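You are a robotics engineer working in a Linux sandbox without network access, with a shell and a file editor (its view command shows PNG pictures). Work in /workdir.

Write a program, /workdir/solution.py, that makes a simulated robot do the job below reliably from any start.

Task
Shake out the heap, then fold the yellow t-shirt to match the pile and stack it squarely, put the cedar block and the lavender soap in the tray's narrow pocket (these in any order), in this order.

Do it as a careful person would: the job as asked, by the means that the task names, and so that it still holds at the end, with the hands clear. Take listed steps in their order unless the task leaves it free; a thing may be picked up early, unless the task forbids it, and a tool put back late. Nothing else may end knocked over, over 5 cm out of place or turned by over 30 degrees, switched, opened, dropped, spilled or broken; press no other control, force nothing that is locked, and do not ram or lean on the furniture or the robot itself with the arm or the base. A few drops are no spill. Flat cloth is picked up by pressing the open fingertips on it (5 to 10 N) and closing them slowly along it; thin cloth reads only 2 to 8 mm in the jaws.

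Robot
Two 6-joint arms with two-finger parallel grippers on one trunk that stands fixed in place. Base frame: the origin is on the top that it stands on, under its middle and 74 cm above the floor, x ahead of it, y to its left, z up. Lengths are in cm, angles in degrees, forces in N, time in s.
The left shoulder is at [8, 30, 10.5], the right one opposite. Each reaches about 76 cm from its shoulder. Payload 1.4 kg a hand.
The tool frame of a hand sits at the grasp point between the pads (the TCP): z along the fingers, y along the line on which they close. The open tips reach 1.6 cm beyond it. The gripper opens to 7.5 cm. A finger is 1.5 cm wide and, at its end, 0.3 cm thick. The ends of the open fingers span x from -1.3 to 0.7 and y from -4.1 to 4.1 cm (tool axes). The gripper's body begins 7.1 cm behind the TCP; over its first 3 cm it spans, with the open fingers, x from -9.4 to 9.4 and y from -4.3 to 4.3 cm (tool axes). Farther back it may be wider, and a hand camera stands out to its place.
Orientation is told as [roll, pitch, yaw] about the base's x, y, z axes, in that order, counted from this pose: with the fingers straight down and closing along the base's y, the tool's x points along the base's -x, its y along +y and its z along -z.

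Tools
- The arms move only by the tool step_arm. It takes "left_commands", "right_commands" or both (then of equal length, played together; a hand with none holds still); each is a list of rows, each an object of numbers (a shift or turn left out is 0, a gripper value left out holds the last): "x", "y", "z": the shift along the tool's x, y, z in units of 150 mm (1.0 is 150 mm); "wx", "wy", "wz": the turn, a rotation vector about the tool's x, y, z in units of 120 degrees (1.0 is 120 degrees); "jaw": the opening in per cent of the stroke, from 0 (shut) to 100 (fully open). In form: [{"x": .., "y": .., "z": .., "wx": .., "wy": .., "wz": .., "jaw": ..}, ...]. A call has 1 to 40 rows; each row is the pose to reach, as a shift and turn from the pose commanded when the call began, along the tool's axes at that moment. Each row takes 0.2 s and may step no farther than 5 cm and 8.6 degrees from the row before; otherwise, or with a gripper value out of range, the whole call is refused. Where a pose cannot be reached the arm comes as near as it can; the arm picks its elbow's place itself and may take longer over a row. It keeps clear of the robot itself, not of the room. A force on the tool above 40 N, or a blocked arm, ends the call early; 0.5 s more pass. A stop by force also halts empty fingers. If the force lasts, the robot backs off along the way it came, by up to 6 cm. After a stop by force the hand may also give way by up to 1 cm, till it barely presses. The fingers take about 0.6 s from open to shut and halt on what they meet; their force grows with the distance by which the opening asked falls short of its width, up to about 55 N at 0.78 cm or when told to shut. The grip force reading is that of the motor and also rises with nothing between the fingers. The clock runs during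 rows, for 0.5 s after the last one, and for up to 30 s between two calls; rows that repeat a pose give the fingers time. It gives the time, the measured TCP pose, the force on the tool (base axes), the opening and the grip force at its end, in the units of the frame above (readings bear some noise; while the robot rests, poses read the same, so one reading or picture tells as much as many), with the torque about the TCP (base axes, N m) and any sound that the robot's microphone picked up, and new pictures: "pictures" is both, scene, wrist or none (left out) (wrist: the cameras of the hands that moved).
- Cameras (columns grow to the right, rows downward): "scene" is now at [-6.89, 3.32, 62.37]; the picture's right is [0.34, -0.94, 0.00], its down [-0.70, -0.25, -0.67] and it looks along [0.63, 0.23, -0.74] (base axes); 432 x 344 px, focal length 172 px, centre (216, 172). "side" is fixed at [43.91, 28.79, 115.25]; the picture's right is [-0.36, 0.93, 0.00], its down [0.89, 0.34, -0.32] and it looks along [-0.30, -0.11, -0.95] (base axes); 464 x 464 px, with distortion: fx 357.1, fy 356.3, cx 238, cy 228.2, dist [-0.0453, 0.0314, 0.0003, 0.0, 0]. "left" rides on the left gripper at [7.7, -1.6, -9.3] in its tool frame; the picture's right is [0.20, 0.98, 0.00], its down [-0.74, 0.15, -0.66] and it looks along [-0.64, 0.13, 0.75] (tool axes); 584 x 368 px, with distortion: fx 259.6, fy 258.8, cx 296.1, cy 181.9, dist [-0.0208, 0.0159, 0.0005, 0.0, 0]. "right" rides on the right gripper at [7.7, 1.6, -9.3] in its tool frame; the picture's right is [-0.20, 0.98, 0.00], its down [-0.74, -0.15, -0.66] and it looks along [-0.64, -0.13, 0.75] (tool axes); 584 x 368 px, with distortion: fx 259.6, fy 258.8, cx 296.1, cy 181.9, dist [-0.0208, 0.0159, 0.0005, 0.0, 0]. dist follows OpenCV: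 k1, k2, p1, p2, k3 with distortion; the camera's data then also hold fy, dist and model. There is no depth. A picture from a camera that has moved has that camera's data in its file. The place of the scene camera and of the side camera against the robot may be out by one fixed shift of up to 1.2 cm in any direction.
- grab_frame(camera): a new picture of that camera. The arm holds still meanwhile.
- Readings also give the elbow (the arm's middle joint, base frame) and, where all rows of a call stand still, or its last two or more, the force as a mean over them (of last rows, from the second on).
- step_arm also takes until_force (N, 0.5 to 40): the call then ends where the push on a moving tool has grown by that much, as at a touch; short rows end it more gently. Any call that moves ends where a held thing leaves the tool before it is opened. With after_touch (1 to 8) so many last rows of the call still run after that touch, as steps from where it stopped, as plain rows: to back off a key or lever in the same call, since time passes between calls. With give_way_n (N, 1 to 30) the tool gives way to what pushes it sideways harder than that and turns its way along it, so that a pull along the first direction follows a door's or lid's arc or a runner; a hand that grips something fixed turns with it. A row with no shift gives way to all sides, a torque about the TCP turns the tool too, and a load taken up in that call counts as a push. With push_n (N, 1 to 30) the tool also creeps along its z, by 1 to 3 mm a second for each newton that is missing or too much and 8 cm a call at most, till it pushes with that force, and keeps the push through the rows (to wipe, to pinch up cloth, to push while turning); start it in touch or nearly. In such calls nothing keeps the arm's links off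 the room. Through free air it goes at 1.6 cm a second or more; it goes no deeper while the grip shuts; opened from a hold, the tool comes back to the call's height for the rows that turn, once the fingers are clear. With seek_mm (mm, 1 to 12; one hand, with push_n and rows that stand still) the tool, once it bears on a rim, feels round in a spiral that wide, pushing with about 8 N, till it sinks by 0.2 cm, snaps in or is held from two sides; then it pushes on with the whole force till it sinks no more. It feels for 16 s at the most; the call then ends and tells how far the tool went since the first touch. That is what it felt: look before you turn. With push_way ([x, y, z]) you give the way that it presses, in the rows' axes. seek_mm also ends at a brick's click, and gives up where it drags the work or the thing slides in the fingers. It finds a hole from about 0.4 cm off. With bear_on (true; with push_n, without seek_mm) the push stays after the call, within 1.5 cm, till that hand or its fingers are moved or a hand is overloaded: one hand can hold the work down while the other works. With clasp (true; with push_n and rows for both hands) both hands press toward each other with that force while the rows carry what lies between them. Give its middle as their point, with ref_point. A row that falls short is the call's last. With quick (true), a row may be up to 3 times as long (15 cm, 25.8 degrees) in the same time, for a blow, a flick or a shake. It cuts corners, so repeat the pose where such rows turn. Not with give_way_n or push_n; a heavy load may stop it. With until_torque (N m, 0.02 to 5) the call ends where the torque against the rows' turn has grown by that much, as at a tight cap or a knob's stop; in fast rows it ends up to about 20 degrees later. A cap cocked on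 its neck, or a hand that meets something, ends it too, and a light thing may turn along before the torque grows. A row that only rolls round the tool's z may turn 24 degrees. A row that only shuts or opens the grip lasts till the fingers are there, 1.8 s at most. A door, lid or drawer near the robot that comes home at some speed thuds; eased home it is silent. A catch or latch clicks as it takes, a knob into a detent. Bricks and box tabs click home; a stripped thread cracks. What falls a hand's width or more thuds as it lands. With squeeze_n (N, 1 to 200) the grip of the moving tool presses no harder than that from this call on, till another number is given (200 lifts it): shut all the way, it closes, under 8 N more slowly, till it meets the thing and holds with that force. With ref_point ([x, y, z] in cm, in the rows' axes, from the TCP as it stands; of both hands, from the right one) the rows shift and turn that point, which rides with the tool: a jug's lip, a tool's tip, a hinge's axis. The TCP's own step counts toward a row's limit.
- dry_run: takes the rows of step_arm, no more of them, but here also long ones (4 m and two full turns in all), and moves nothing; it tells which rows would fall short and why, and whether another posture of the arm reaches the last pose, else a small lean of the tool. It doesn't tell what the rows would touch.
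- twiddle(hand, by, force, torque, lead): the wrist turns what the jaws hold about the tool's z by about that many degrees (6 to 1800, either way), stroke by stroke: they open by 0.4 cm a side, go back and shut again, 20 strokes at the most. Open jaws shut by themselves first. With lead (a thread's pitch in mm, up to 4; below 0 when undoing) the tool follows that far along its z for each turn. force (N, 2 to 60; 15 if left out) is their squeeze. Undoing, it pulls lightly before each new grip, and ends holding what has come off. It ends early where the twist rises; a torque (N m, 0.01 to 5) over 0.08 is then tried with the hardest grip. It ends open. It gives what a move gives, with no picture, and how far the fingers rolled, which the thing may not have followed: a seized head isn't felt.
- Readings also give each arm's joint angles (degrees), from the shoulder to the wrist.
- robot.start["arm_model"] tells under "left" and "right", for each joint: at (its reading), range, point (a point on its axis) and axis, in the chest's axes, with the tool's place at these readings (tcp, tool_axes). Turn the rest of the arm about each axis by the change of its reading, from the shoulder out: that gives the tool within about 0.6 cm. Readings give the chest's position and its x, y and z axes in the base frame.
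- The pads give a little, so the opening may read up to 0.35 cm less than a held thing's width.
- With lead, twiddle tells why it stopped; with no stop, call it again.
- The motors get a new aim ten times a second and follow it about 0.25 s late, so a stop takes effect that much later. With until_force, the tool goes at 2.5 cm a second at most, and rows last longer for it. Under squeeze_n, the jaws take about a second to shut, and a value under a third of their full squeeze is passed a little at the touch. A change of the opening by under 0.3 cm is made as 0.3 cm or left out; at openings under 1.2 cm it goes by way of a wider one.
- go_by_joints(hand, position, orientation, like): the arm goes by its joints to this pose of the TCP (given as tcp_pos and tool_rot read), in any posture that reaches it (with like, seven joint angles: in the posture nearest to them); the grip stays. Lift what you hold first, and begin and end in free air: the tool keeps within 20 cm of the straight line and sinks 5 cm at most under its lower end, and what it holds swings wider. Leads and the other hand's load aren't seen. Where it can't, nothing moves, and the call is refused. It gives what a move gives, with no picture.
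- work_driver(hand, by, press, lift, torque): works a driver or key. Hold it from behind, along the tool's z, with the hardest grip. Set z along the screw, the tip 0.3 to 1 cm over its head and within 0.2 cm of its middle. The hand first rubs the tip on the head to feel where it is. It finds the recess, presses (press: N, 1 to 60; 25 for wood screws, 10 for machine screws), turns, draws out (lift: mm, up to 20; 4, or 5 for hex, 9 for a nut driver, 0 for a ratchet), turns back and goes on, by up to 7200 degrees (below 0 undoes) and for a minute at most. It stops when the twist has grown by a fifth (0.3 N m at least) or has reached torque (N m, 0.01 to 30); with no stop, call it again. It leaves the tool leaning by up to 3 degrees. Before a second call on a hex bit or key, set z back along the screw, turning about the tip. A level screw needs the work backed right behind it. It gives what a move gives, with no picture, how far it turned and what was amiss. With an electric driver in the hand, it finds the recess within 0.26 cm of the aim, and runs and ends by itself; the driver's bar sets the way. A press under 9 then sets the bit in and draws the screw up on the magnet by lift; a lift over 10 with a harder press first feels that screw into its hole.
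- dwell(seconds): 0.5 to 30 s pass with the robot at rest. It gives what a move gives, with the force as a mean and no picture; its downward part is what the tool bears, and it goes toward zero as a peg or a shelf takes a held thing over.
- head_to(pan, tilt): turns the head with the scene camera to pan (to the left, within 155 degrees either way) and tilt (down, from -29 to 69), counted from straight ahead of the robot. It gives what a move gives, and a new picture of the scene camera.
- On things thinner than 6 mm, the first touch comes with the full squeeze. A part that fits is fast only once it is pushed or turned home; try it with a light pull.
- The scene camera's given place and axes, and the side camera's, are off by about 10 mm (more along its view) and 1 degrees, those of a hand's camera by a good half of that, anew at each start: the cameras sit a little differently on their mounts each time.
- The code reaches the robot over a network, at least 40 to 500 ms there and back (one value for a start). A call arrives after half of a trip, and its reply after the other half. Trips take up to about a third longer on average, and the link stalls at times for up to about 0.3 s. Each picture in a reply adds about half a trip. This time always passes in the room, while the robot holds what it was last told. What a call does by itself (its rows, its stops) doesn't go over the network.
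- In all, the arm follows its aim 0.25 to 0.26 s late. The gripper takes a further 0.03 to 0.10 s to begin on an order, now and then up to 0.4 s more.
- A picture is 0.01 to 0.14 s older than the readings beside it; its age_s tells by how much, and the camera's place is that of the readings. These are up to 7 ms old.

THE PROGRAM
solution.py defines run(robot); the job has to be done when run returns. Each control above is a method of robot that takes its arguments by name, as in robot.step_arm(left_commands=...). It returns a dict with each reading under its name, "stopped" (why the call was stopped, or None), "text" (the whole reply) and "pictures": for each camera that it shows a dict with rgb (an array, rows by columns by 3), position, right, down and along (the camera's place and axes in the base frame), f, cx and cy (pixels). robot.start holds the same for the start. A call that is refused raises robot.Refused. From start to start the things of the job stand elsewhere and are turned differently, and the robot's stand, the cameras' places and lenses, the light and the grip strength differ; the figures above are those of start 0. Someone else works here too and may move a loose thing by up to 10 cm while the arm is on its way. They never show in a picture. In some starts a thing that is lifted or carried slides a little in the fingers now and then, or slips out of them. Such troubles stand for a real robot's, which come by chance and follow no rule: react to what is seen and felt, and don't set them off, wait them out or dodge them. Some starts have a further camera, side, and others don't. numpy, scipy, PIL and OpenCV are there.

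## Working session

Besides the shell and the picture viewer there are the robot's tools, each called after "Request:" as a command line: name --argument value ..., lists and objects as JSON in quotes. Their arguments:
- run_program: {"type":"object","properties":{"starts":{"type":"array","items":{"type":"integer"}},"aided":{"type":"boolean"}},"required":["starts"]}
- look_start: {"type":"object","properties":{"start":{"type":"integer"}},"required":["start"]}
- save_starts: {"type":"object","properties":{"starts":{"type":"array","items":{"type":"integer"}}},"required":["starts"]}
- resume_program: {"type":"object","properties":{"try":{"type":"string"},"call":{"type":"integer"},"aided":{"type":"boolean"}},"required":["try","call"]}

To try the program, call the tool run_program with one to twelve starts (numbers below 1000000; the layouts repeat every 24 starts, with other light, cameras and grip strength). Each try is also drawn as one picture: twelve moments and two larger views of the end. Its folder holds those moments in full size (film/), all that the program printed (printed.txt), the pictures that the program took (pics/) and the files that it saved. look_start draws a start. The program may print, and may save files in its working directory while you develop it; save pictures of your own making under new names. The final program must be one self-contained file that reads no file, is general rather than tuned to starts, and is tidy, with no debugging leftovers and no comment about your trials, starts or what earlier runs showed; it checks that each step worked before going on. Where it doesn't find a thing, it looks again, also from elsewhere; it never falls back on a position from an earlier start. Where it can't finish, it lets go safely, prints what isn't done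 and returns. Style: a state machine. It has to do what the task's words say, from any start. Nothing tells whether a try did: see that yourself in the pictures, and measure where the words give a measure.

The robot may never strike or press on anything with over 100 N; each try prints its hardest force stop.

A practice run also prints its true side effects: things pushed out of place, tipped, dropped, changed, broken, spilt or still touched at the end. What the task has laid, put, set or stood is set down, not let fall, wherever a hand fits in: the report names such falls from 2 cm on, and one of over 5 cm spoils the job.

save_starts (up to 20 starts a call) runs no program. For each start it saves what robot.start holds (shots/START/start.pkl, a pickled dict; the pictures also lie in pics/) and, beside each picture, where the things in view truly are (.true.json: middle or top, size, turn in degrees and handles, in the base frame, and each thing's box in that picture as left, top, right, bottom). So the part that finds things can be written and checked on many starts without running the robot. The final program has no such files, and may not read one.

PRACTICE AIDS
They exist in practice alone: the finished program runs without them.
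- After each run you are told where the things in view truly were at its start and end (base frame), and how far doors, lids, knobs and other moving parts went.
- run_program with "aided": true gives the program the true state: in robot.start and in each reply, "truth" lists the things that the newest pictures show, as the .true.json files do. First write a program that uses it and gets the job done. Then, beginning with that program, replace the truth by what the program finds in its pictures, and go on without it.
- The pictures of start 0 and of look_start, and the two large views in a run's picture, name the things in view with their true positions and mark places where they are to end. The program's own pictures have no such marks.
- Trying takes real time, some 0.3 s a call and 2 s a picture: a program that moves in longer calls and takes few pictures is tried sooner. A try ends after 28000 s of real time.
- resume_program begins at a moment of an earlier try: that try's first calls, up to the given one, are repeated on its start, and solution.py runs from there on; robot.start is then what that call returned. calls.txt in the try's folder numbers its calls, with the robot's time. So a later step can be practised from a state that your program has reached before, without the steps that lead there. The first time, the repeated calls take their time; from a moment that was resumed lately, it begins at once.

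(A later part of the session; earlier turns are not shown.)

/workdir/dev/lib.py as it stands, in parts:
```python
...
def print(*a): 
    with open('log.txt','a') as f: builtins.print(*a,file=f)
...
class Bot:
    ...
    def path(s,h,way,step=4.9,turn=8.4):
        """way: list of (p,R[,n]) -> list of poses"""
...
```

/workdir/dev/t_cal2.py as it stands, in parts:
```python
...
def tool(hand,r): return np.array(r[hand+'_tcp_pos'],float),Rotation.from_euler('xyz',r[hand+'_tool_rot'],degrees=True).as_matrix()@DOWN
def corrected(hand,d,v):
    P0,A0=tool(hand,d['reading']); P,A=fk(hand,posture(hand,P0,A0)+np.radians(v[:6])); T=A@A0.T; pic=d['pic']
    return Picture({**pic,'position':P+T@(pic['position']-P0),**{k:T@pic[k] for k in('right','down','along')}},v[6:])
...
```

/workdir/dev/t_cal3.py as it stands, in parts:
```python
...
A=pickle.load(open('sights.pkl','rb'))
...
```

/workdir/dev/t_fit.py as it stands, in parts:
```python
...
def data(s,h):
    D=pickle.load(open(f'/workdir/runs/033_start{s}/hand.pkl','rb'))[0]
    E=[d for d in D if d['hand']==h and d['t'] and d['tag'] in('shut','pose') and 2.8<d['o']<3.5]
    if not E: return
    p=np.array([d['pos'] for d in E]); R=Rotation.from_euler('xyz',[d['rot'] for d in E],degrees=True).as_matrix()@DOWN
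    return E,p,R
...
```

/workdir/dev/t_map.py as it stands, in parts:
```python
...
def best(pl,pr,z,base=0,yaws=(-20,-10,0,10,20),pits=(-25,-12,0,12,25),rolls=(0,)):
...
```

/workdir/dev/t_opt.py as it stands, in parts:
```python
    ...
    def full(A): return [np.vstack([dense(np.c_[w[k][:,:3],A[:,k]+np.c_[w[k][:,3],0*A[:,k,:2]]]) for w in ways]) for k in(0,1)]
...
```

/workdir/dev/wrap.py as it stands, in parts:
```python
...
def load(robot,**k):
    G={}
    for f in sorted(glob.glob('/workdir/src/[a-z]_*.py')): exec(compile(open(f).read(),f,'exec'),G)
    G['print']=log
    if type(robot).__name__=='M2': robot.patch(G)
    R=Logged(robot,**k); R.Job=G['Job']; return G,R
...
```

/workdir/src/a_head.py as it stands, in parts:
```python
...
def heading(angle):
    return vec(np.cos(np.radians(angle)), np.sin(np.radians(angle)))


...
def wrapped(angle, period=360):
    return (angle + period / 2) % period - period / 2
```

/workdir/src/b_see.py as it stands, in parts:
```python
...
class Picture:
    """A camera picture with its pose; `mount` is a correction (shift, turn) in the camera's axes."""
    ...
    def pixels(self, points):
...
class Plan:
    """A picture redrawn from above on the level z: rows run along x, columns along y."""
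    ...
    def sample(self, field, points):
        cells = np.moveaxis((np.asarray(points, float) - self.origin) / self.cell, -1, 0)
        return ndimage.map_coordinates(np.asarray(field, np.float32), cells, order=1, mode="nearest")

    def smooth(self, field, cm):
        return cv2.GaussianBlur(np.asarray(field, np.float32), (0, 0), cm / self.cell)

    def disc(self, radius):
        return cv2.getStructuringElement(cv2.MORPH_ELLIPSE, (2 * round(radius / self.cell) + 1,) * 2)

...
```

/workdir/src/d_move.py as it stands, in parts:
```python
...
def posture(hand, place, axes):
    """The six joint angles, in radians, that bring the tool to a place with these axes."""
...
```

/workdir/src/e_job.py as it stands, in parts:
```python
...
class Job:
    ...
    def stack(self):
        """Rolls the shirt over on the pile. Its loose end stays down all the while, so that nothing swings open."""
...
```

View /workdir/out/a.png

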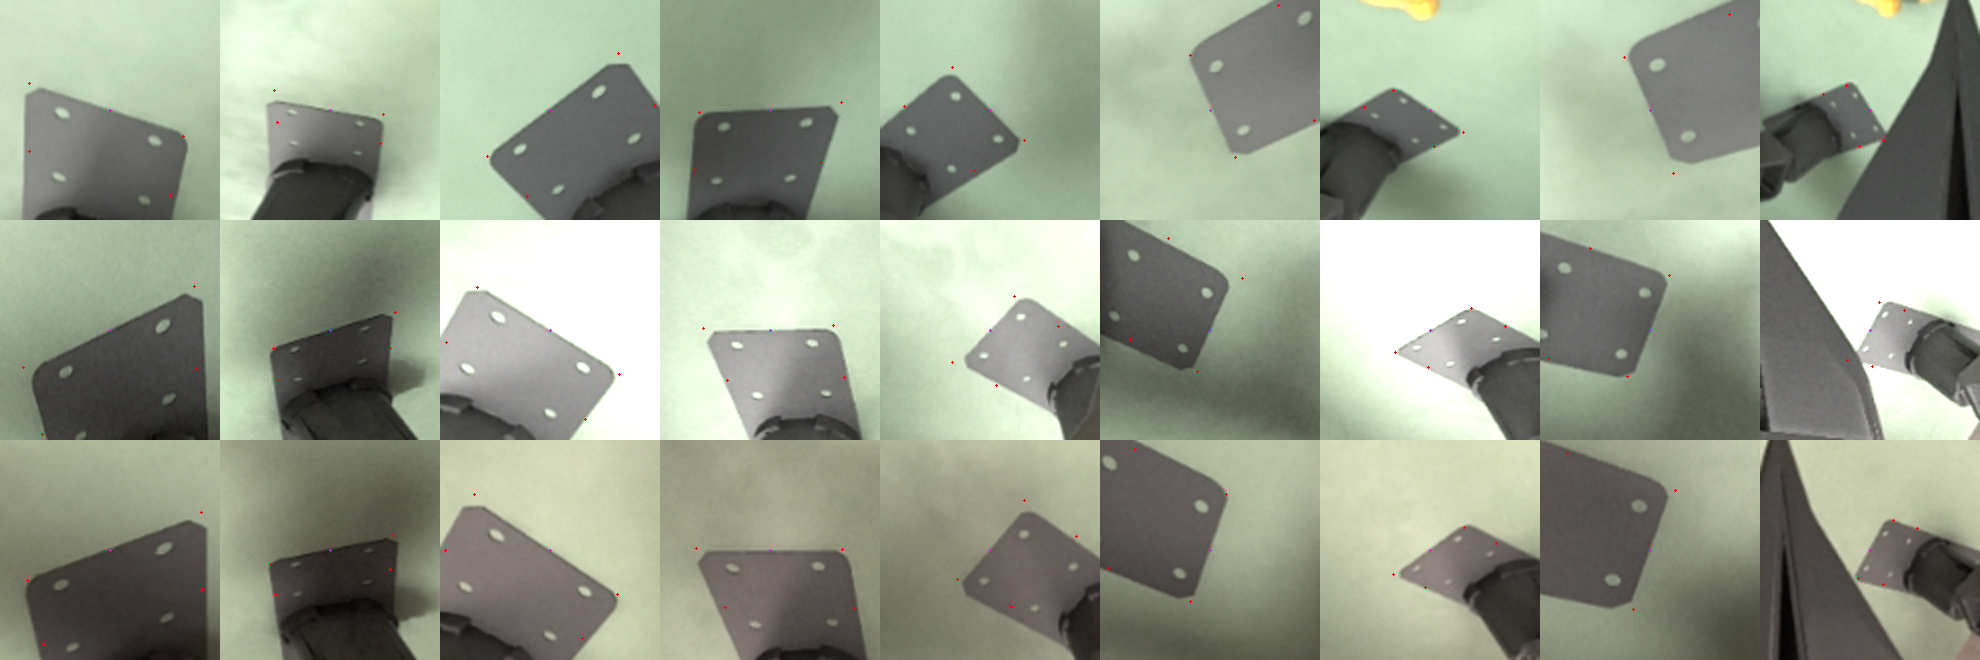

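```bash
cd /workdir/dev; cat > t_cal4.py <<'EOF'
from t_cal3 import *
def holes(pic,side,H,reach=4.5,swing=8):
    plan=Plan(pic,(-4,16),sorted((side*14,side*32)),0.1,cell=0.1)
    spots=plan.smooth(plan.light,0.12)-cv2.morphologyEx(plan.smooth(plan.light,0.12),cv2.MORPH_OPEN,plan.disc(0.6))
    spots=np.clip(spots*plan.seen,0,0.35); field=plan.smooth(spots,0.2)
    pts=H*(1,side); mid=pts.mean(0)
    shifts=np.stack(np.meshgrid(*[np.arange(-reach,reach,0.1)]*2),-1).reshape(-1,1,2); best=(-1,)
    for a in np.arange(-swing,swing+.1,2):
      for sc in (0.9,1,1.1):
        at=mid+shifts+sc*(pts-mid)@np.array([heading(a),heading(a+90)])
        score=np.sqrt(plan.sample(field,at)).sum(1)
        if score.max()>best[0]: best=score.max(),at[score.argmax()]
    out=[]
    for p in best[1]:
        for _ in range(3):
            w=np.maximum(spots-0.08,0)*(np.hypot(plan.x-p[0],plan.y-p[1])<0.6)
            if w.sum()>0: p=vec((w*plan.x).sum(),(w*plan.y).sum())/w.sum()
        out.append((pic.pixels(np.r_[p,0.1]),w.sum()*0.01,p))
    return out
if __name__=='__main__':
    H=np.array([(3.7,21),(8.3,21),(3.7,24.5),(8.3,24.5)])
    for key in [(29,'right'),(32,'left'),(38,'left')]:
        for d,sd,px in A[key][0]:
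            o=holes(corrected(key[1],d,A[key][1]),sd,H,2)
            print(key,' '.join('(%5.2f %6.2f|%.3f)'%(*p,w) for _,w,p in o))
EOF
python3 t_cal4.py
```

```text
(29, 'right') ( 3.94 -21.07|0.051) ( 8.05 -20.89|0.067) ( 3.91 -25.18|0.035) ( 8.05 -24.99|0.052)
(29, 'right') ( 3.55 -22.33|0.017) ( 7.82 -21.98|0.035) ( 3.30 -25.80|0.000) ( 7.81 -26.20|0.027)
(29, 'right') ( 4.01  21.21|0.089) ( 8.02  21.06|0.085) ( 3.99  25.18|0.070) ( 8.01  25.01|0.064)
(29, 'right') ( 3.93  21.22|0.084) ( 7.97  21.12|0.085) ( 3.90  25.23|0.075) ( 7.95  25.10|0.066)
(29, 'right') ( 3.67  21.20|0.087) ( 7.73  21.16|0.086) ( 3.60  25.17|0.090) ( 7.67  25.12|0.086)
(29, 'right') ( 3.95 -20.85|0.042) ( 8.08 -20.82|0.042) ( 3.95 -24.88|0.036) ( 8.06 -24.82|0.046)
(29, 'right') ( 3.96  20.98|0.069) ( 8.06  20.67|0.071) ( 3.99  24.84|0.065) ( 8.11  24.52|0.060)
(29, 'right') ( 4.29 -21.10|0.033) ( 8.33 -21.05|0.056) ( 4.33 -25.12|0.038) ( 8.36 -25.03|0.046)
(29, 'right') ( 3.98  20.15|0.051) ( 7.97  19.94|0.054) ( 4.00  23.88|0.065) ( 7.92  23.74|0.051)
(32, 'left') ( 3.77  21.16|0.069) ( 7.69  21.21|0.070) ( 3.71  25.13|0.058) ( 7.64  25.15|0.054)
(32, 'left') ( 4.10  20.94|0.033) ( 8.08  20.96|0.057) ( 4.08  24.85|0.027) ( 7.98  24.95|0.028)
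(32, 'left') ( 2.77 -21.02|0.000) ( 7.79 -20.95|0.068) ( 2.77 -24.88|0.000) ( 7.83 -25.01|0.056)
(32, 'left') ( 3.91 -21.30|0.035) ( 7.95 -21.30|0.053) ( 3.91 -25.41|0.040) ( 7.97 -25.40|0.053)
(32, 'left') ( 4.27 -21.48|0.040) ( 8.29 -21.44|0.049) ( 4.27 -25.55|0.026) ( 8.32 -25.53|0.037)
(32, 'left') ( 3.57  21.26|0.071) ( 7.51  21.31|0.076) ( 3.53  25.18|0.062) ( 7.49  25.25|0.076)
(32, 'left') ( 3.85 -20.98|0.015) ( 7.88 -20.97|0.044) ( 3.86 -25.09|0.014) ( 7.89 -25.06|0.039)
(32, 'left') ( 3.85  20.77|0.071) ( 7.83  20.82|0.062) ( 3.83  24.68|0.047) ( 7.80  24.75|0.062)
(32, 'left') ( 4.26 -21.76|0.031) ( 8.24 -21.75|0.057) ( 4.20 -25.88|0.010) ( 8.32 -25.88|0.039)
(38, 'left') ( 3.93  21.13|0.071) ( 8.00  20.99|0.075) ( 3.96  25.07|0.054) ( 8.04  24.91|0.063)
(38, 'left') ( 3.78  21.25|0.040) ( 7.88  20.90|0.048) ( 3.80  25.13|0.029) ( 7.97  24.75|0.018)
(38, 'left') ( 3.96 -21.34|0.060) ( 8.10 -21.14|0.074) ( 3.91 -25.52|0.044) ( 8.08 -25.27|0.061)
(38, 'left') ( 3.79 -21.30|0.036) ( 7.94 -21.15|0.055) ( 3.72 -25.43|0.040) ( 7.91 -25.23|0.045)
(38, 'left') ( 3.31 -21.41|0.038) ( 7.48 -21.37|0.053) ( 3.25 -25.48|0.042) ( 7.39 -25.40|0.066)
(38, 'left') ( 3.98  20.90|0.085) ( 8.10  20.86|0.080) ( 3.96  24.88|0.060) ( 8.09  24.83|0.073)
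(38, 'left') ( 4.03 -21.15|0.028) ( 8.13 -20.86|0.044) ( 4.02 -25.14|0.009) ( 8.19 -24.83|0.031)
(38, 'left') ( 3.90  21.18|0.077) ( 7.96  21.13|0.060) ( 3.90  25.16|0.049) ( 7.99  25.12|0.065)
(38, 'left') ( 3.82 -20.35|0.040) ( 7.76 -20.12|0.053) ( 3.77 -24.18|0.023) ( 7.78 -23.94|0.065)
```

```bash
cd /workdir/dev; cat > t_cal5.py <<'EOF'
from t_cal4 import *
H=np.array([(4.,21),(8,21),(4,25),(8,25)])
if not os.path.exists('holes.pkl'):
    B={}
    for key,(S,v) in A.items():
        B[key]=[]
        for d,sd,px in S:
            o=holes(corrected(key[1],d,v),sd,H,2); P=np.array([p for _,w,p in o]); W=np.array([w for _,w,p in o])
            B[key].append((d,sd,np.array([px for px,w,p in o]),W))
    pickle.dump(B,open('holes.pkl','wb'))
B=pickle.load(open('holes.pkl','rb'))
def res(v,hand,S):
    out=[]
    for d,side,px,W in S:
        pic=corrected(hand,d,v); T=np.c_[H*(1,side),np.full(4,0.1)]
        out+=list(((pic.pixels(T)-px)*(W>0.012)[:,None]).ravel())
    return np.r_[out,v/prior]
if __name__=='__main__':
  for (s,h),S in B.items():
    r=least_squares(res,A[s,h][1],args=(h,S),loss='cauchy',f_scale=2.5); v=r.x
    q=posture(h,np.array([[28,10*SIDE[h],2.]]),DOWN[None])
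    err=lambda v:(fk(h,q+np.radians(v[:6]))[0]-fk(h,q)[0])[0]
    print(s,h,'joints',v[:6],'cam',v[6:],'tcp',err(v),'\n     res',r.fun[:-12].reshape(-1,4,2).mean(1).round(1).ravel())
    try:
        w=fit(s,h)[0]; print('     ref   ',w[:6],'tcp',err(w))
    except Exception as e: pass
EOF
python3 t_cal5.py
```

```text
29 left joints [ 0.24  1.35  0.02 -1.85 -2.37  2.91] cam [ 0.02  0.21 -0.34  0.35 -0.04  0.02] tcp [ 0.12 -0.56 -0.66] 
     res [ 0.5 -0.  -0.3 -0.4  0.1 -0.3  0.   0.3  0.3 -1.  -0.8  0.  -0.3  1.2  0.2  0.6  0.6  0.1]
29 right joints [ 0.85  2.07 -0.03 -3.19  0.1   3.67] cam [-0.09  0.16 -1.17  0.33  0.07  0.17] tcp [ 0.5   1.26 -1.18] 
     res [-1.  -0.1  0.8 -1.5 -0.5 -0.6 -0.1  0.2 -0.5 -0.6  2.4 -0.2  1.1  1.5  0.   0.9 -2.5  0.5]
     ref    [ 1.19  0.06  0.9  -1.56 -1.12  4.53] tcp [-0.12  0.62 -0.49]
32 left joints [ 1.14 -0.04  0.76  2.82  2.95  1.76] cam [-0.96 -0.35 -0.13 -0.83  0.08  0.28] tcp [-0.42  2.23 -0.13] 
     res [-0.8  0.5  1.3 -0.6  0.4  2.  -0.2 -1.  -3.3  0.8  5.7 -1.   0.4  0.2 -0.4 -0.9 -2.   0.3]
     ref    [ 0.1   0.88 -0.37  3.36  0.98  2.21] tcp [-0.84  1.23 -0.07]
32 right joints [ 0.    1.35  0.25 -1.78  1.48 -1.27] cam [-0.3   0.01  0.33  0.05 -0.16 -0.06] tcp [ 0.05  0.48 -0.78] 
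     res [-0.7 -0.3  0.6 -0.8 -0.6 -0.4 -0.3  0.3  0.2 -0.6  1.1 -0.2  1.   1.7  0.   0.5 -1.6  0.4]
     ref    [ 0.25  0.04  0.71 -1.15  0.81 -0.9 ] tcp [-0.18  0.25 -0.29]
38 left joints [-0.82  1.51 -0.74 -2.39  0.7  -0.46] cam [-0.07 -0.41  0.33  0.34  0.36  0.32] tcp [ 0.79 -0.93 -0.65] 
     res [ 0.8 -0.9 -0.8  0.4 -0.3 -0.5  0.5  0.4  0.2 -2.6 -1.9  0.5 -1.6  0.8  0.8  0.6  1.7  0.4]
     ref    [-1.01 -0.17  0.46 -2.51  2.85 -1.24] tcp [ 0.8  -0.33 -0.32]
38 right joints [-0.11  1.21  0.4  -0.99  0.28  2.37] cam [ 0.55 -0.22  0.41 -0.37  0.04 -0.05] tcp [-0.02  0.2  -0.77] 
     res [-0.2  0.   0.1 -1.2 -0.7  0.7  0.1 -0.6  1.7 -0.  -0.3 -0.6  0.5  1.3  0.4 -0.  -1.   0.3]
     ref    [ 0.12  0.35 -0.15  0.21 -0.08  2.9 ] tcp [-0.06  0.22 -0.11]
48 left joints [2.28 0.19 0.68 3.53 0.83 0.82] cam [-0.2  -1.1  -0.53 -0.82  0.32  0.5 ] tcp [-0.65  2.24 -0.07] 
     res [-0.8  0.8  1.5 -1.4  0.8  2.1 -0.3 -1.7 -4.4  0.9  6.3 -1.   0.3  0.7 -0.7 -0.8 -1.7  0.3]
48 right joints [-0.1   1.34  0.33 -1.66  1.09  1.85] cam [ 0.19 -0.18 -1.22  0.37  0.37  0.24] tcp [ 0.08  0.53 -0.81] 
     res [-0.8 -0.   0.3 -1.  -0.3  0.4 -0.2 -0.2  0.3 -0.7  0.8 -0.5  1.   1.  -0.1  0.5 -1.   0.6]
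     ref    [ 0.2  -0.    0.82 -1.13  0.35  0.63] tcp [-0.14  0.2  -0.33]
45 left joints [ 2.27  0.85  0.69  1.55 -2.05  4.08] cam [-0.35 -0.21  0.22 -1.19  0.08  0.28] tcp [-0.53  1.39 -0.41] 
     res [-0.8  0.6  1.2 -0.8  0.6  1.7 -0.2 -1.4 -3.5  0.7  2.9 -0.7  0.1  0.8 -0.8 -0.6 -0.5 -0. ]
45 right joints [ 0.84  2.18  0.02 -3.12  1.47  3.44] cam [ 0.16  0.54 -0.48 -0.53 -0.16 -0.15] tcp [ 0.19  1.51 -1.17] 
     res [-0.4 -0.2  0.3 -0.8 -0.5 -0.8 -0.2  0.1 -0.8 -0.5  2.6 -0.   1.1  1.6  0.3  0.8 -2.   0.6]
     ref    [ 0.82  0.    1.01 -1.77  0.17  3.4 ] tcp [-0.2   0.7  -0.44]
26 left joints [-0.25  0.39 -0.17 -1.45  0.27  5.01] cam [-0.23 -0.18  0.54  0.52 -0.17  0.01] tcp [ 0.49 -0.04 -0.23] 
     res [ 0.3 -0.5 -0.2  0.2 -0.1  0.2  0.2  0.3 -0.5 -1.6 -0.4  0.1 -1.   0.5  0.6  0.3  1.   0.2]
26 right joints [ 1.19  0.81  0.07 -1.96 -1.74  0.58] cam [ 0.01  0.4  -1.53  0.63 -0.58 -0.4 ] tcp [ 0.41  0.51 -0.6 ] 
     res [-0.7 -0.1  0.4  0.2  0.2 -0.2 -0.   0.3  0.2 -1.4  1.  -0.5  0.   1.1 -1.4  1.3  4.7 -0.7]
```

```bash
cd /workdir/dev; cat > t_cal6.py <<'EOF'
from t_cal5 import *
import sys
def torq(q):
    # gravity levers for lift, elbow, bend (normalised)
    l,e,b=q[...,1],q[...,2],q[...,3]; d=l+e+b
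    t3=np.sin(d)*0.5+0.1*np.cos(d); t2=t3+np.sin(l+e); t1=t2+1.3*np.sin(l)
    return np.stack([0*l,t1,t2,t3,0*l,0*l],-1)
def true(h,P0,A0,p):
    q=posture(h,P0,A0); q0=posture(h,vec(28,10*SIDE[h],2),DOWN)
    dq=p['off']+p['gain']*(q-q0)+p['flex']*(torq(q)-torq(q0))+p['quad']*(q-q0)**2
    P,A_=fk(h,q+np.radians(dq))
    T=Rotation.from_rotvec(np.radians(p['tilt'])).as_matrix(); base=SHOULDER[h]*(1,1,0)
    return (P-base)@T.T+base+p['shift'],T@A_
PRI=dict(off=vec(1,.7,.7,2,1.5,2.7),cam=vec(.3,.3,.45,.35,.35,.35),grip=vec(2,.1,2,.7,4,.7),gain=np.full(6,1.),flex=vec(.01,1,1,2,.01,.01),tilt=vec(1,1,.01),shift=vec(.5,.5,.5),quad=np.full(6,1.),tool=vec(.5,.5,.5,2,2,2))
def prep(s,h):
    S=B[s,h]; P0=np.array([tool(h,d['reading'])[0] for d,*_ in S]); A0=np.array([tool(h,d['reading'])[1] for d,*_ in S])
    try: blk=data(s,h)
    except Exception: blk=None
    return S,P0,A0,blk
def run(s,h,use,with_block=True,pri={}):
    S,P0,A0,blk=prep(s,h); PR={**PRI,**pri}; names=['off','cam','grip']+use
    def unpack(v):
        p={k:0*x for k,x in PR.items()}; i=0
        for k in names: p[k]=v[i:i+len(PR[k])]*PR[k]; i+=len(PR[k])
        return p
    def parts(v):
        p=unpack(v); P,A_=true(h,P0,A0,p); a=[]
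        for i,(d,side,px,W) in enumerate(S):
            T=A_[i]@A0[i].T; pic=d['pic']
            c=Picture({**pic,'position':P[i]+T@(pic['position']-P0[i]),**{k:T@pic[k] for k in('right','down','along')}},p['cam'])
            a+=list(((c.pixels(np.c_[H*(1,side),np.full(4,0.1)])-px)*(W>0.02)[:,None]).ravel())
        b=[]
        if blk and with_block:
            E,p0,R=blk; P,A_=true(h,p0,R,p); Bm=A_@Rotation.from_rotvec(np.radians(p['grip'][3:])).as_matrix()
            T=np.array([d['t']['centre'] for d in E]); Y=np.array([d['t']['yaw'] for d in E]); TL=np.array([d['t'].get('tilt',0) for d in E])
            b=np.r_[((P+A_@p['grip'][:3]-T)/0.1).ravel(), wrapped(np.degrees(np.arctan2(Bm[:,1,0],Bm[:,0,0]))-Y,180)/0.7,(np.degrees(np.arccos(-Bm[:,2,2]))-TL)/0.7]
        return np.array(a),np.array(b)
    n=sum(len(PR[k]) for k in names); v=np.zeros(n)+0.01; v[:6]=A[s,h][1][:6]/PR['off']
    r=least_squares(lambda v:np.r_[(*parts(v),v)],v,loss='soft_l1',f_scale=3,max_nfev=25); a,b=parts(r.x); p=unpack(r.x)
    return r.cost,a.std(),b.std() if len(b) else 0,p
if __name__=='__main__':
  for use,pri in (([],{}),([],{'cam':vec(1,1,1,2,2,2)}),(['gain'],{}),(['flex'],{}),(['tilt','shift'],{}),(['gain','flex'],{})):
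    print(use,pri)
    for s,h in ((29,'right'),(32,'left'),(38,'left'),(45,'right'),(48,'right')):
        c,a,b,p=run(s,h,use,True,pri); print('  ',s,h,'%.0f %.2f %.2f'%(c,a,b),*[(k,p[k].round(1).tolist()) for k in ['off','cam']+use])
EOF
time python3 t_cal6.py
```

```text
[] {}
   29 right 206 1.61 1.91 ('off', [0.7, 0.6, 1.3, -3.4, 0.2, 3.9]) ('cam', [0.2, 0.0, -0.8, 0.1, -0.3, -0.0])
   32 left 511 2.41 3.30 ('off', [0.5, 0.8, -0.1, 3.1, 2.9, 1.6]) ('cam', [-0.7, -0.1, 0.1, -0.3, 0.0, 0.3])
   38 left 335 1.62 2.54 ('off', [-0.6, 0.4, 0.5, -2.8, 0.7, -0.4]) ('cam', [-0.2, -0.5, 0.4, 0.2, 0.5, 0.2])
   45 right 192 1.46 1.81 ('off', [0.5, 0.7, 1.4, -3.3, 1.8, 3.3]) ('cam', [0.7, 0.3, -0.1, -0.8, -1.0, -0.4])
   48 right 81 1.00 0.98 ('off', [-0.1, 0.6, 0.9, -1.7, 1.1, 1.5]) ('cam', [0.3, -0.3, -1.0, 0.3, 0.0, 0.6])
[] {'cam': array([1., 1., 1., 2., 2., 2.])}
   29 right 203 1.59 1.91 ('off', [0.6, 0.5, 1.4, -3.5, 0.3, 3.0]) ('cam', [0.5, 0.1, -0.9, 0.3, -1.1, 0.5])
   32 left 507 2.41 3.30 ('off', [0.5, 0.8, -0.1, 3.2, 2.9, 1.0]) ('cam', [-0.7, -0.2, 0.1, -0.3, -0.3, 0.8])
   38 left 331 1.60 2.54 ('off', [-0.5, 0.4, 0.5, -2.8, 0.6, 0.1]) ('cam', [-0.4, -0.4, 0.5, 0.3, 1.0, -0.0])
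   45 right 180 1.45 1.78 ('off', [0.4, 0.6, 1.6, -3.5, 1.8, 2.2]) ('cam', [1.2, 0.4, -0.1, -0.7, -2.1, 0.3])
   48 right 74 0.99 0.99 ('off', [-0.1, 0.6, 0.9, -1.7, 1.1, 0.2]) ('cam', [0.6, -0.3, -1.0, 0.3, -0.8, 1.6])
['gain'] {}
   29 right 104 0.90 1.24 ('off', [0.6, -1.2, 0.8, -1.0, 0.2, 3.7]) ('cam', [-0.2, 0.1, 0.1, 1.6, 0.2, 0.3]) ('gain', [0.1, 1.7, 0.0, -1.6, -2.1, -0.1])
   32 left 310 1.76 2.11 ('off', [-0.0, 1.1, 0.1, 2.5, 3.0, 1.7]) ('cam', [-0.7, -0.3, -0.4, -1.3, -0.2, 0.3]) ('gain', [-1.4, -1.3, -0.7, -0.2, 0.3, 0.3])
   38 left 240 1.34 1.96 ('off', [-0.2, -0.3, 0.3, -2.1, 0.7, -0.3]) ('cam', [0.1, -0.2, 0.8, 1.1, 0.2, 0.0]) ('gain', [0.8, 0.8, -0.1, -0.2, -0.5, -0.0])
   45 right 95 0.96 1.16 ('off', [0.2, -1.0, 0.7, -0.9, 1.7, 3.1]) ('cam', [0.1, 0.4, 0.8, 0.7, -0.2, 0.1]) ('gain', [0.5, 1.6, 0.0, -1.5, -2.1, -0.1])
   48 right 45 0.49 0.80 ('off', [-0.1, -0.3, 0.4, -0.3, 1.0, 1.4]) ('cam', [0.1, -0.2, -0.5, 1.1, 0.3, 0.7]) ('gain', [-0.1, 0.7, -0.1, -0.9, -1.4, 0.1])
['flex'] {}
   29 right 116 0.83 1.35 ('off', [0.6, -0.9, 2.8, -3.7, 0.3, 3.5]) ('cam', [-0.3, 0.6, -0.7, 1.2, 0.3, 0.5]) ('flex', [-0.0, 1.4, -1.5, -1.2, 0.0, 0.0])
   32 left 416 1.46 3.17 ('off', [0.3, 1.0, -0.9, 3.4, 3.1, 1.3]) ('cam', [-0.7, -0.5, 0.3, -1.0, 0.1, 0.4]) ('flex', [-0.0, -0.6, 1.9, 6.3, 0.0, 0.0])
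   38 left 302 1.18 2.57 ('off', [-0.5, -0.1, 0.8, -2.8, 0.6, -0.2]) ('cam', [-0.0, -0.3, 0.5, 0.6, 0.2, 0.1]) ('flex', [0.0, 0.7, 0.2, -1.6, 0.0, 0.0])
   45 right 109 0.79 1.36 ('off', [0.3, -0.6, 2.7, -3.7, 1.9, 3.0]) ('cam', [0.2, 0.9, -0.0, 0.3, -0.2, 0.1]) ('flex', [-0.0, 1.3, -1.9, -1.5, 0.0, 0.0])
   48 right 54 0.60 0.87 ('off', [-0.2, -0.1, 1.4, -1.7, 1.1, 1.2]) ('cam', [0.0, -0.0, -0.9, 0.8, 0.4, 0.9]) ('flex', [0.0, 0.7, -0.4, 0.1, 0.0, 0.0])
['tilt', 'shift'] {}
   29 right 35 0.45 0.65 ('off', [0.1, 1.0, -0.8, -2.4, -1.1, 3.5]) ('cam', [0.1, -0.1, -0.8, 0.1, 0.1, -0.0]) ('tilt', [0.0, -1.2, 0.0]) ('shift', [-1.1, -0.1, -0.6])
   32 left 47 0.48 0.64 ('off', [-0.4, 0.9, -0.4, 4.0, 1.5, 1.5]) ('cam', [-0.3, 0.3, -0.7, -0.4, -0.1, -0.2]) ('tilt', [0.1, -1.1, -0.0]) ('shift', [1.6, -0.1, -0.8])
   38 left 75 0.60 1.19 ('off', [-0.3, 0.9, -1.0, -1.6, 2.3, 0.0]) ('cam', [-0.3, -0.6, 0.2, -0.3, 0.3, 0.2]) ('tilt', [-0.1, -0.9, -0.0]) ('shift', [-1.0, -0.5, -0.6])
   45 right 27 0.32 0.54 ('off', [-0.1, 0.8, -0.5, -2.6, 0.6, 3.0]) ('cam', [0.4, 0.1, 0.0, -0.8, -0.3, -0.3]) ('tilt', [-0.3, -0.7, -0.0]) ('shift', [-1.1, -0.3, -0.3])
   48 right 28 0.46 0.52 ('off', [-0.4, 0.6, -0.2, -1.2, 0.7, 1.4]) ('cam', [0.3, -0.2, -1.1, 0.4, 0.2, 0.5]) ('tilt', [-0.2, -0.9, -0.0]) ('shift', [-0.4, -0.1, -0.4])
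['gain', 'flex'] {}
   29 right 96 0.73 1.27 ('off', [0.5, -1.0, 0.7, -0.7, 0.3, 3.5]) ('cam', [-0.2, 0.1, -0.0, 1.5, 0.3, 0.4]) ('gain', [-0.0, 0.5, -0.2, -2.3, -1.9, -0.1]) ('flex', [-0.0, 0.7, -1.0, -1.7, 0.0, 0.0])
   32 left 251 1.20 2.00 ('off', [-0.4, 0.8, 0.1, 1.4, 3.2, 1.4]) ('cam', [-0.7, -0.4, -0.0, -1.3, 0.1, 0.5]) ('gain', [-1.2, -0.3, 0.3, 2.4, -0.1, -0.0]) ('flex', [0.0, 0.0, 2.2, 6.8, 0.0, 0.0])
   38 left 233 1.19 1.99 ('off', [-0.1, -0.3, 0.2, -2.0, 0.7, -0.2]) ('cam', [0.2, -0.2, 0.7, 1.1, 0.1, -0.1]) ('gain', [0.7, -0.3, -0.3, -0.6, -0.3, 0.0]) ('flex', [0.0, 0.7, 0.8, -2.3, 0.0, 0.0])
   45 right 84 0.73 1.19 ('off', [0.1, -0.8, 0.6, -0.7, 1.8, 2.9]) ('cam', [0.1, 0.4, 0.6, 0.5, -0.1, 0.1]) ('gain', [0.3, 0.6, -0.4, -2.2, -1.8, -0.1]) ('flex', [0.0, 0.4, -1.1, -2.2, 0.0, 0.0])
   48 right 45 0.48 0.81 ('off', [-0.1, -0.3, 0.4, -0.3, 1.1, 1.4]) ('cam', [0.1, -0.2, -0.5, 1.1, 0.3, 0.8]) ('gain', [-0.1, 0.4, -0.1, -0.9, -1.4, 0.1]) ('flex', [-0.0, 0.2, -0.2, -0.2, 0.0, 0.0])
real	0m16.376s
user	0m16.109s
sys	0m0.450s
```

```bash
cd /workdir/dev; cat > t_cal7.py <<'EOF'
from t_cal6 import *
def err(h,p,pts):
    P0=np.array([(x,y*SIDE[h],z) for x,y,z in pts],float); return true(h,P0,np.array([DOWN]*len(P0)),p)[0]-P0
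pts=[(28,10,2),(40,30,10),(34,-12,2),(18,15,2),(12,56,2)]
pri={'shift':vec(1.2,1,.7)}
for s,h in B:
    for blk in (True,False):
        try:
            if blk and not prep(s,h)[3]: continue
        except Exception: continue
        c,a,b,p=run(s,h,['tilt','shift'],blk,pri)
        print(s,h[0],'blk' if blk else '   ','%.0f %.2f %.2f'%(c,a,b),p['off'].round(1),p['tilt'][:2].round(1),p['shift'].round(1),'|',*err(h,p,pts).round(1))
EOF
time python3 t_cal7.py
```

```text
29 l     6 0.28 0.00 [ 0.7  0.4 -0.8 -1.  -1.5  3.2] [ 0.4 -0.6] [-0.8  0.  -0.6] | [-0.1 -0.3 -0.4] [-0.1  0.2 -0.2] [-1.2  1.2 -1. ] [-0.2 -0.5 -0.3] [-0.4  1.  -0.3]
29 r blk 33 0.45 0.65 [ 0.1  0.9 -0.9 -2.3 -1.1  3.5] [-0.  -1.2] [-1.2 -0.1 -0.6] | [ 0.   0.7 -0.4] [-0.  -0.1 -0.2] [-1.3 -0.5 -1.1] [ 0.   0.8 -0.5] [-0.9 -1.2 -0.5]
29 r     10 0.33 0.00 [ 0.   0.9 -1.2 -2.2 -0.9  3.3] [-0.1 -0.3] [-1.2 -0.3 -0.6] | [ 0.2  0.6 -0.6] [ 0.2 -0.3 -0.6] [-1.3 -0.6 -1.4] [ 0.1  0.8 -0.5] [-0.8 -1.5 -0.4]
32 l blk 43 0.48 0.64 [-0.4  0.9 -0.5  4.   1.5  1.5] [ 0.1 -1.1] [ 1.6 -0.1 -0.8] | [ 0.5  1.1 -0.4] [-0.1  0.2 -0.1] [-0.4  2.7 -1.2] [ 0.6  1.3 -0.5] [ 0.8 -1.3 -0.6]
32 l     9 0.32 0.00 [-0.1  0.2 -0.4  3.8  1.1  1.5] [ 0.5 -0.8] [ 1.5  0.3 -0.6] | [ 0.5  1.4 -0.3] [-0.1  0.6  0.2] [-0.2  3.  -1. ] [ 0.7  1.5 -0.3] [ 0.7 -0.8 -0.1]
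32 r blk 23 0.45 0.53 [-0.3  0.8 -0.2 -1.3  0.9 -1.4] [-0.  -0.9] [-0.5 -0.1 -0.3] | [-0.1  0.2 -0.3] [-0.  -0.1 -0.3] [-1.2 -1.1 -1. ] [-0.2  0.3 -0.3] [-0.2 -0.6 -0.6]
32 r     6 0.31 0.00 [-0.6  0.5 -0.6 -1.   0.6 -1.5] [ 0.1 -0.2] [-0.8 -0.1 -0.7] | [-0.2  0.1 -0.7] [-0.2 -0.4 -0.7] [-1.3 -1.3 -1.3] [-0.3  0.2 -0.6] [-0.7 -0.8 -0.8]
38 l blk 73 0.60 1.19 [-0.3  0.9 -1.1 -1.6  2.3  0. ] [-0.2 -0.9] [-1.  -0.5 -0.6] | [ 0.2 -0.8 -0.4] [-0.   0.  -0.3] [-1.2  0.4 -1.1] [ 0.2 -0.8 -0.5] [-1.1  0.8 -0.5]
38 l     15 0.41 0.00 [-0.2  0.8 -1.7 -1.2  2.4  0. ] [ 0.  -0.4] [-1.2 -0.4 -0.9] | [ 0.3 -0.7 -0.7] [-0.   0.2 -0.5] [-1.2  0.6 -1.4] [ 0.3 -0.9 -0.6] [-1.3  1.1 -0.4]
38 r blk 28 0.45 0.61 [-0.1  0.7 -1.   0.3  0.2  2.6] [-0.  -0.9] [-0.2 -0.2 -0.8] | [ 0.1  0.2 -0.4] [-0.  -0.  -0.2] [-1.1 -1.3 -1. ] [ 0.1  0.3 -0.4] [-0.1 -0.3 -0.6]
38 r     10 0.37 0.00 [-0.2  0.8 -0.9  0.2  0.2  2.4] [ 0.3 -0.5] [-0.2 -0.3 -0.9] | [ 0.1  0.1 -0.7] [ 0.  -0.2 -0.7] [-1.1 -1.4 -1.3] [ 0.1  0.2 -0.6] [-0.1 -0.4 -1. ]
48 l     13 0.31 0.00 [ 0.9  0.6 -0.5  4.4 -1.2  0.7] [ 0.2 -0.5] [ 1.6  0.4 -1. ] | [ 0.3  1.5 -0.6] [-0.1  0.6 -0.5] [-0.2  3.4 -1.4] [ 0.3  1.5 -0.6] [ 0.9 -1.2 -0.8]
48 r blk 28 0.45 0.52 [-0.4  0.6 -0.2 -1.1  0.7  1.4] [-0.2 -0.9] [-0.5 -0.1 -0.4] | [-0.1  0.3 -0.4] [-0.1 -0.  -0.2] [-1.1 -1.1 -1. ] [-0.1  0.4 -0.4] [-0.3 -0.5 -0.5]
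48 r     12 0.39 0.00 [-0.5  0.8 -0.6 -0.8  0.4  1.6] [ 0.1 -0.4] [-0.6 -0.1 -0.7] | [-0.1  0.3 -0.7] [-0.2 -0.2 -0.7] [-1.2 -1.1 -1.3] [-0.2  0.4 -0.6] [-0.6 -0.5 -0.9]
45 l     10 0.25 0.00 [ 1.3  0.8 -0.2  2.4 -3.4  3.7] [ 0.7 -0.5] [ 1.1  0.3 -0.5] | [ 0.2  0.8 -0.5] [ 0.2  0.2 -0.3] [-0.4  2.6 -1.4] [ 0.1  0.7 -0.3] [ 1.2 -0.6 -0.5]
45 r blk 25 0.32 0.54 [-0.1  0.7 -0.5 -2.5  0.6  3. ] [-0.3 -0.7] [-1.2 -0.3 -0.3] | [-0.2  0.8 -0.4] [ 0.   0.  -0.2] [-1.5 -0.5 -1.1] [-0.3  0.9 -0.3] [-0.6 -1.2 -0.3]
45 r     10 0.29 0.00 [-0.1  0.7 -0.8 -2.3  0.6  3. ] [-0.4 -0.6] [-1.1 -0.4 -0.4] | [-0.1  0.8 -0.4] [ 0.1  0.1 -0.2] [-1.5 -0.5 -1.2] [-0.2  0.9 -0.3] [-0.5 -1.3 -0.2]
26 l     8 0.27 0.00 [-0.   0.3 -0.9 -0.6  1.4  5.2] [-0.3 -0.2] [-0.6 -0.4 -0.7] | [ 0.2 -0.1 -0.5] [ 0.   0.4 -0.5] [-1.   1.2 -1. ] [ 0.2 -0.2 -0.5] [-0.6  0.8 -0.6]
26 r     68 1.67 0.00 [ 0.9  0.3  0.  -1.8 -2.2  0.4] [-0.3 -0.6] [-0.4  0.1 -0.1] | [ 0.2  0.4 -0.4] [ 0.2  0.1 -0.1] [-1.1 -0.6 -1.1] [ 0.3  0.4 -0.4] [-0.4 -0.6  0.1]
real	0m9.787s
user	0m9.509s
sys	0m0.463s
```

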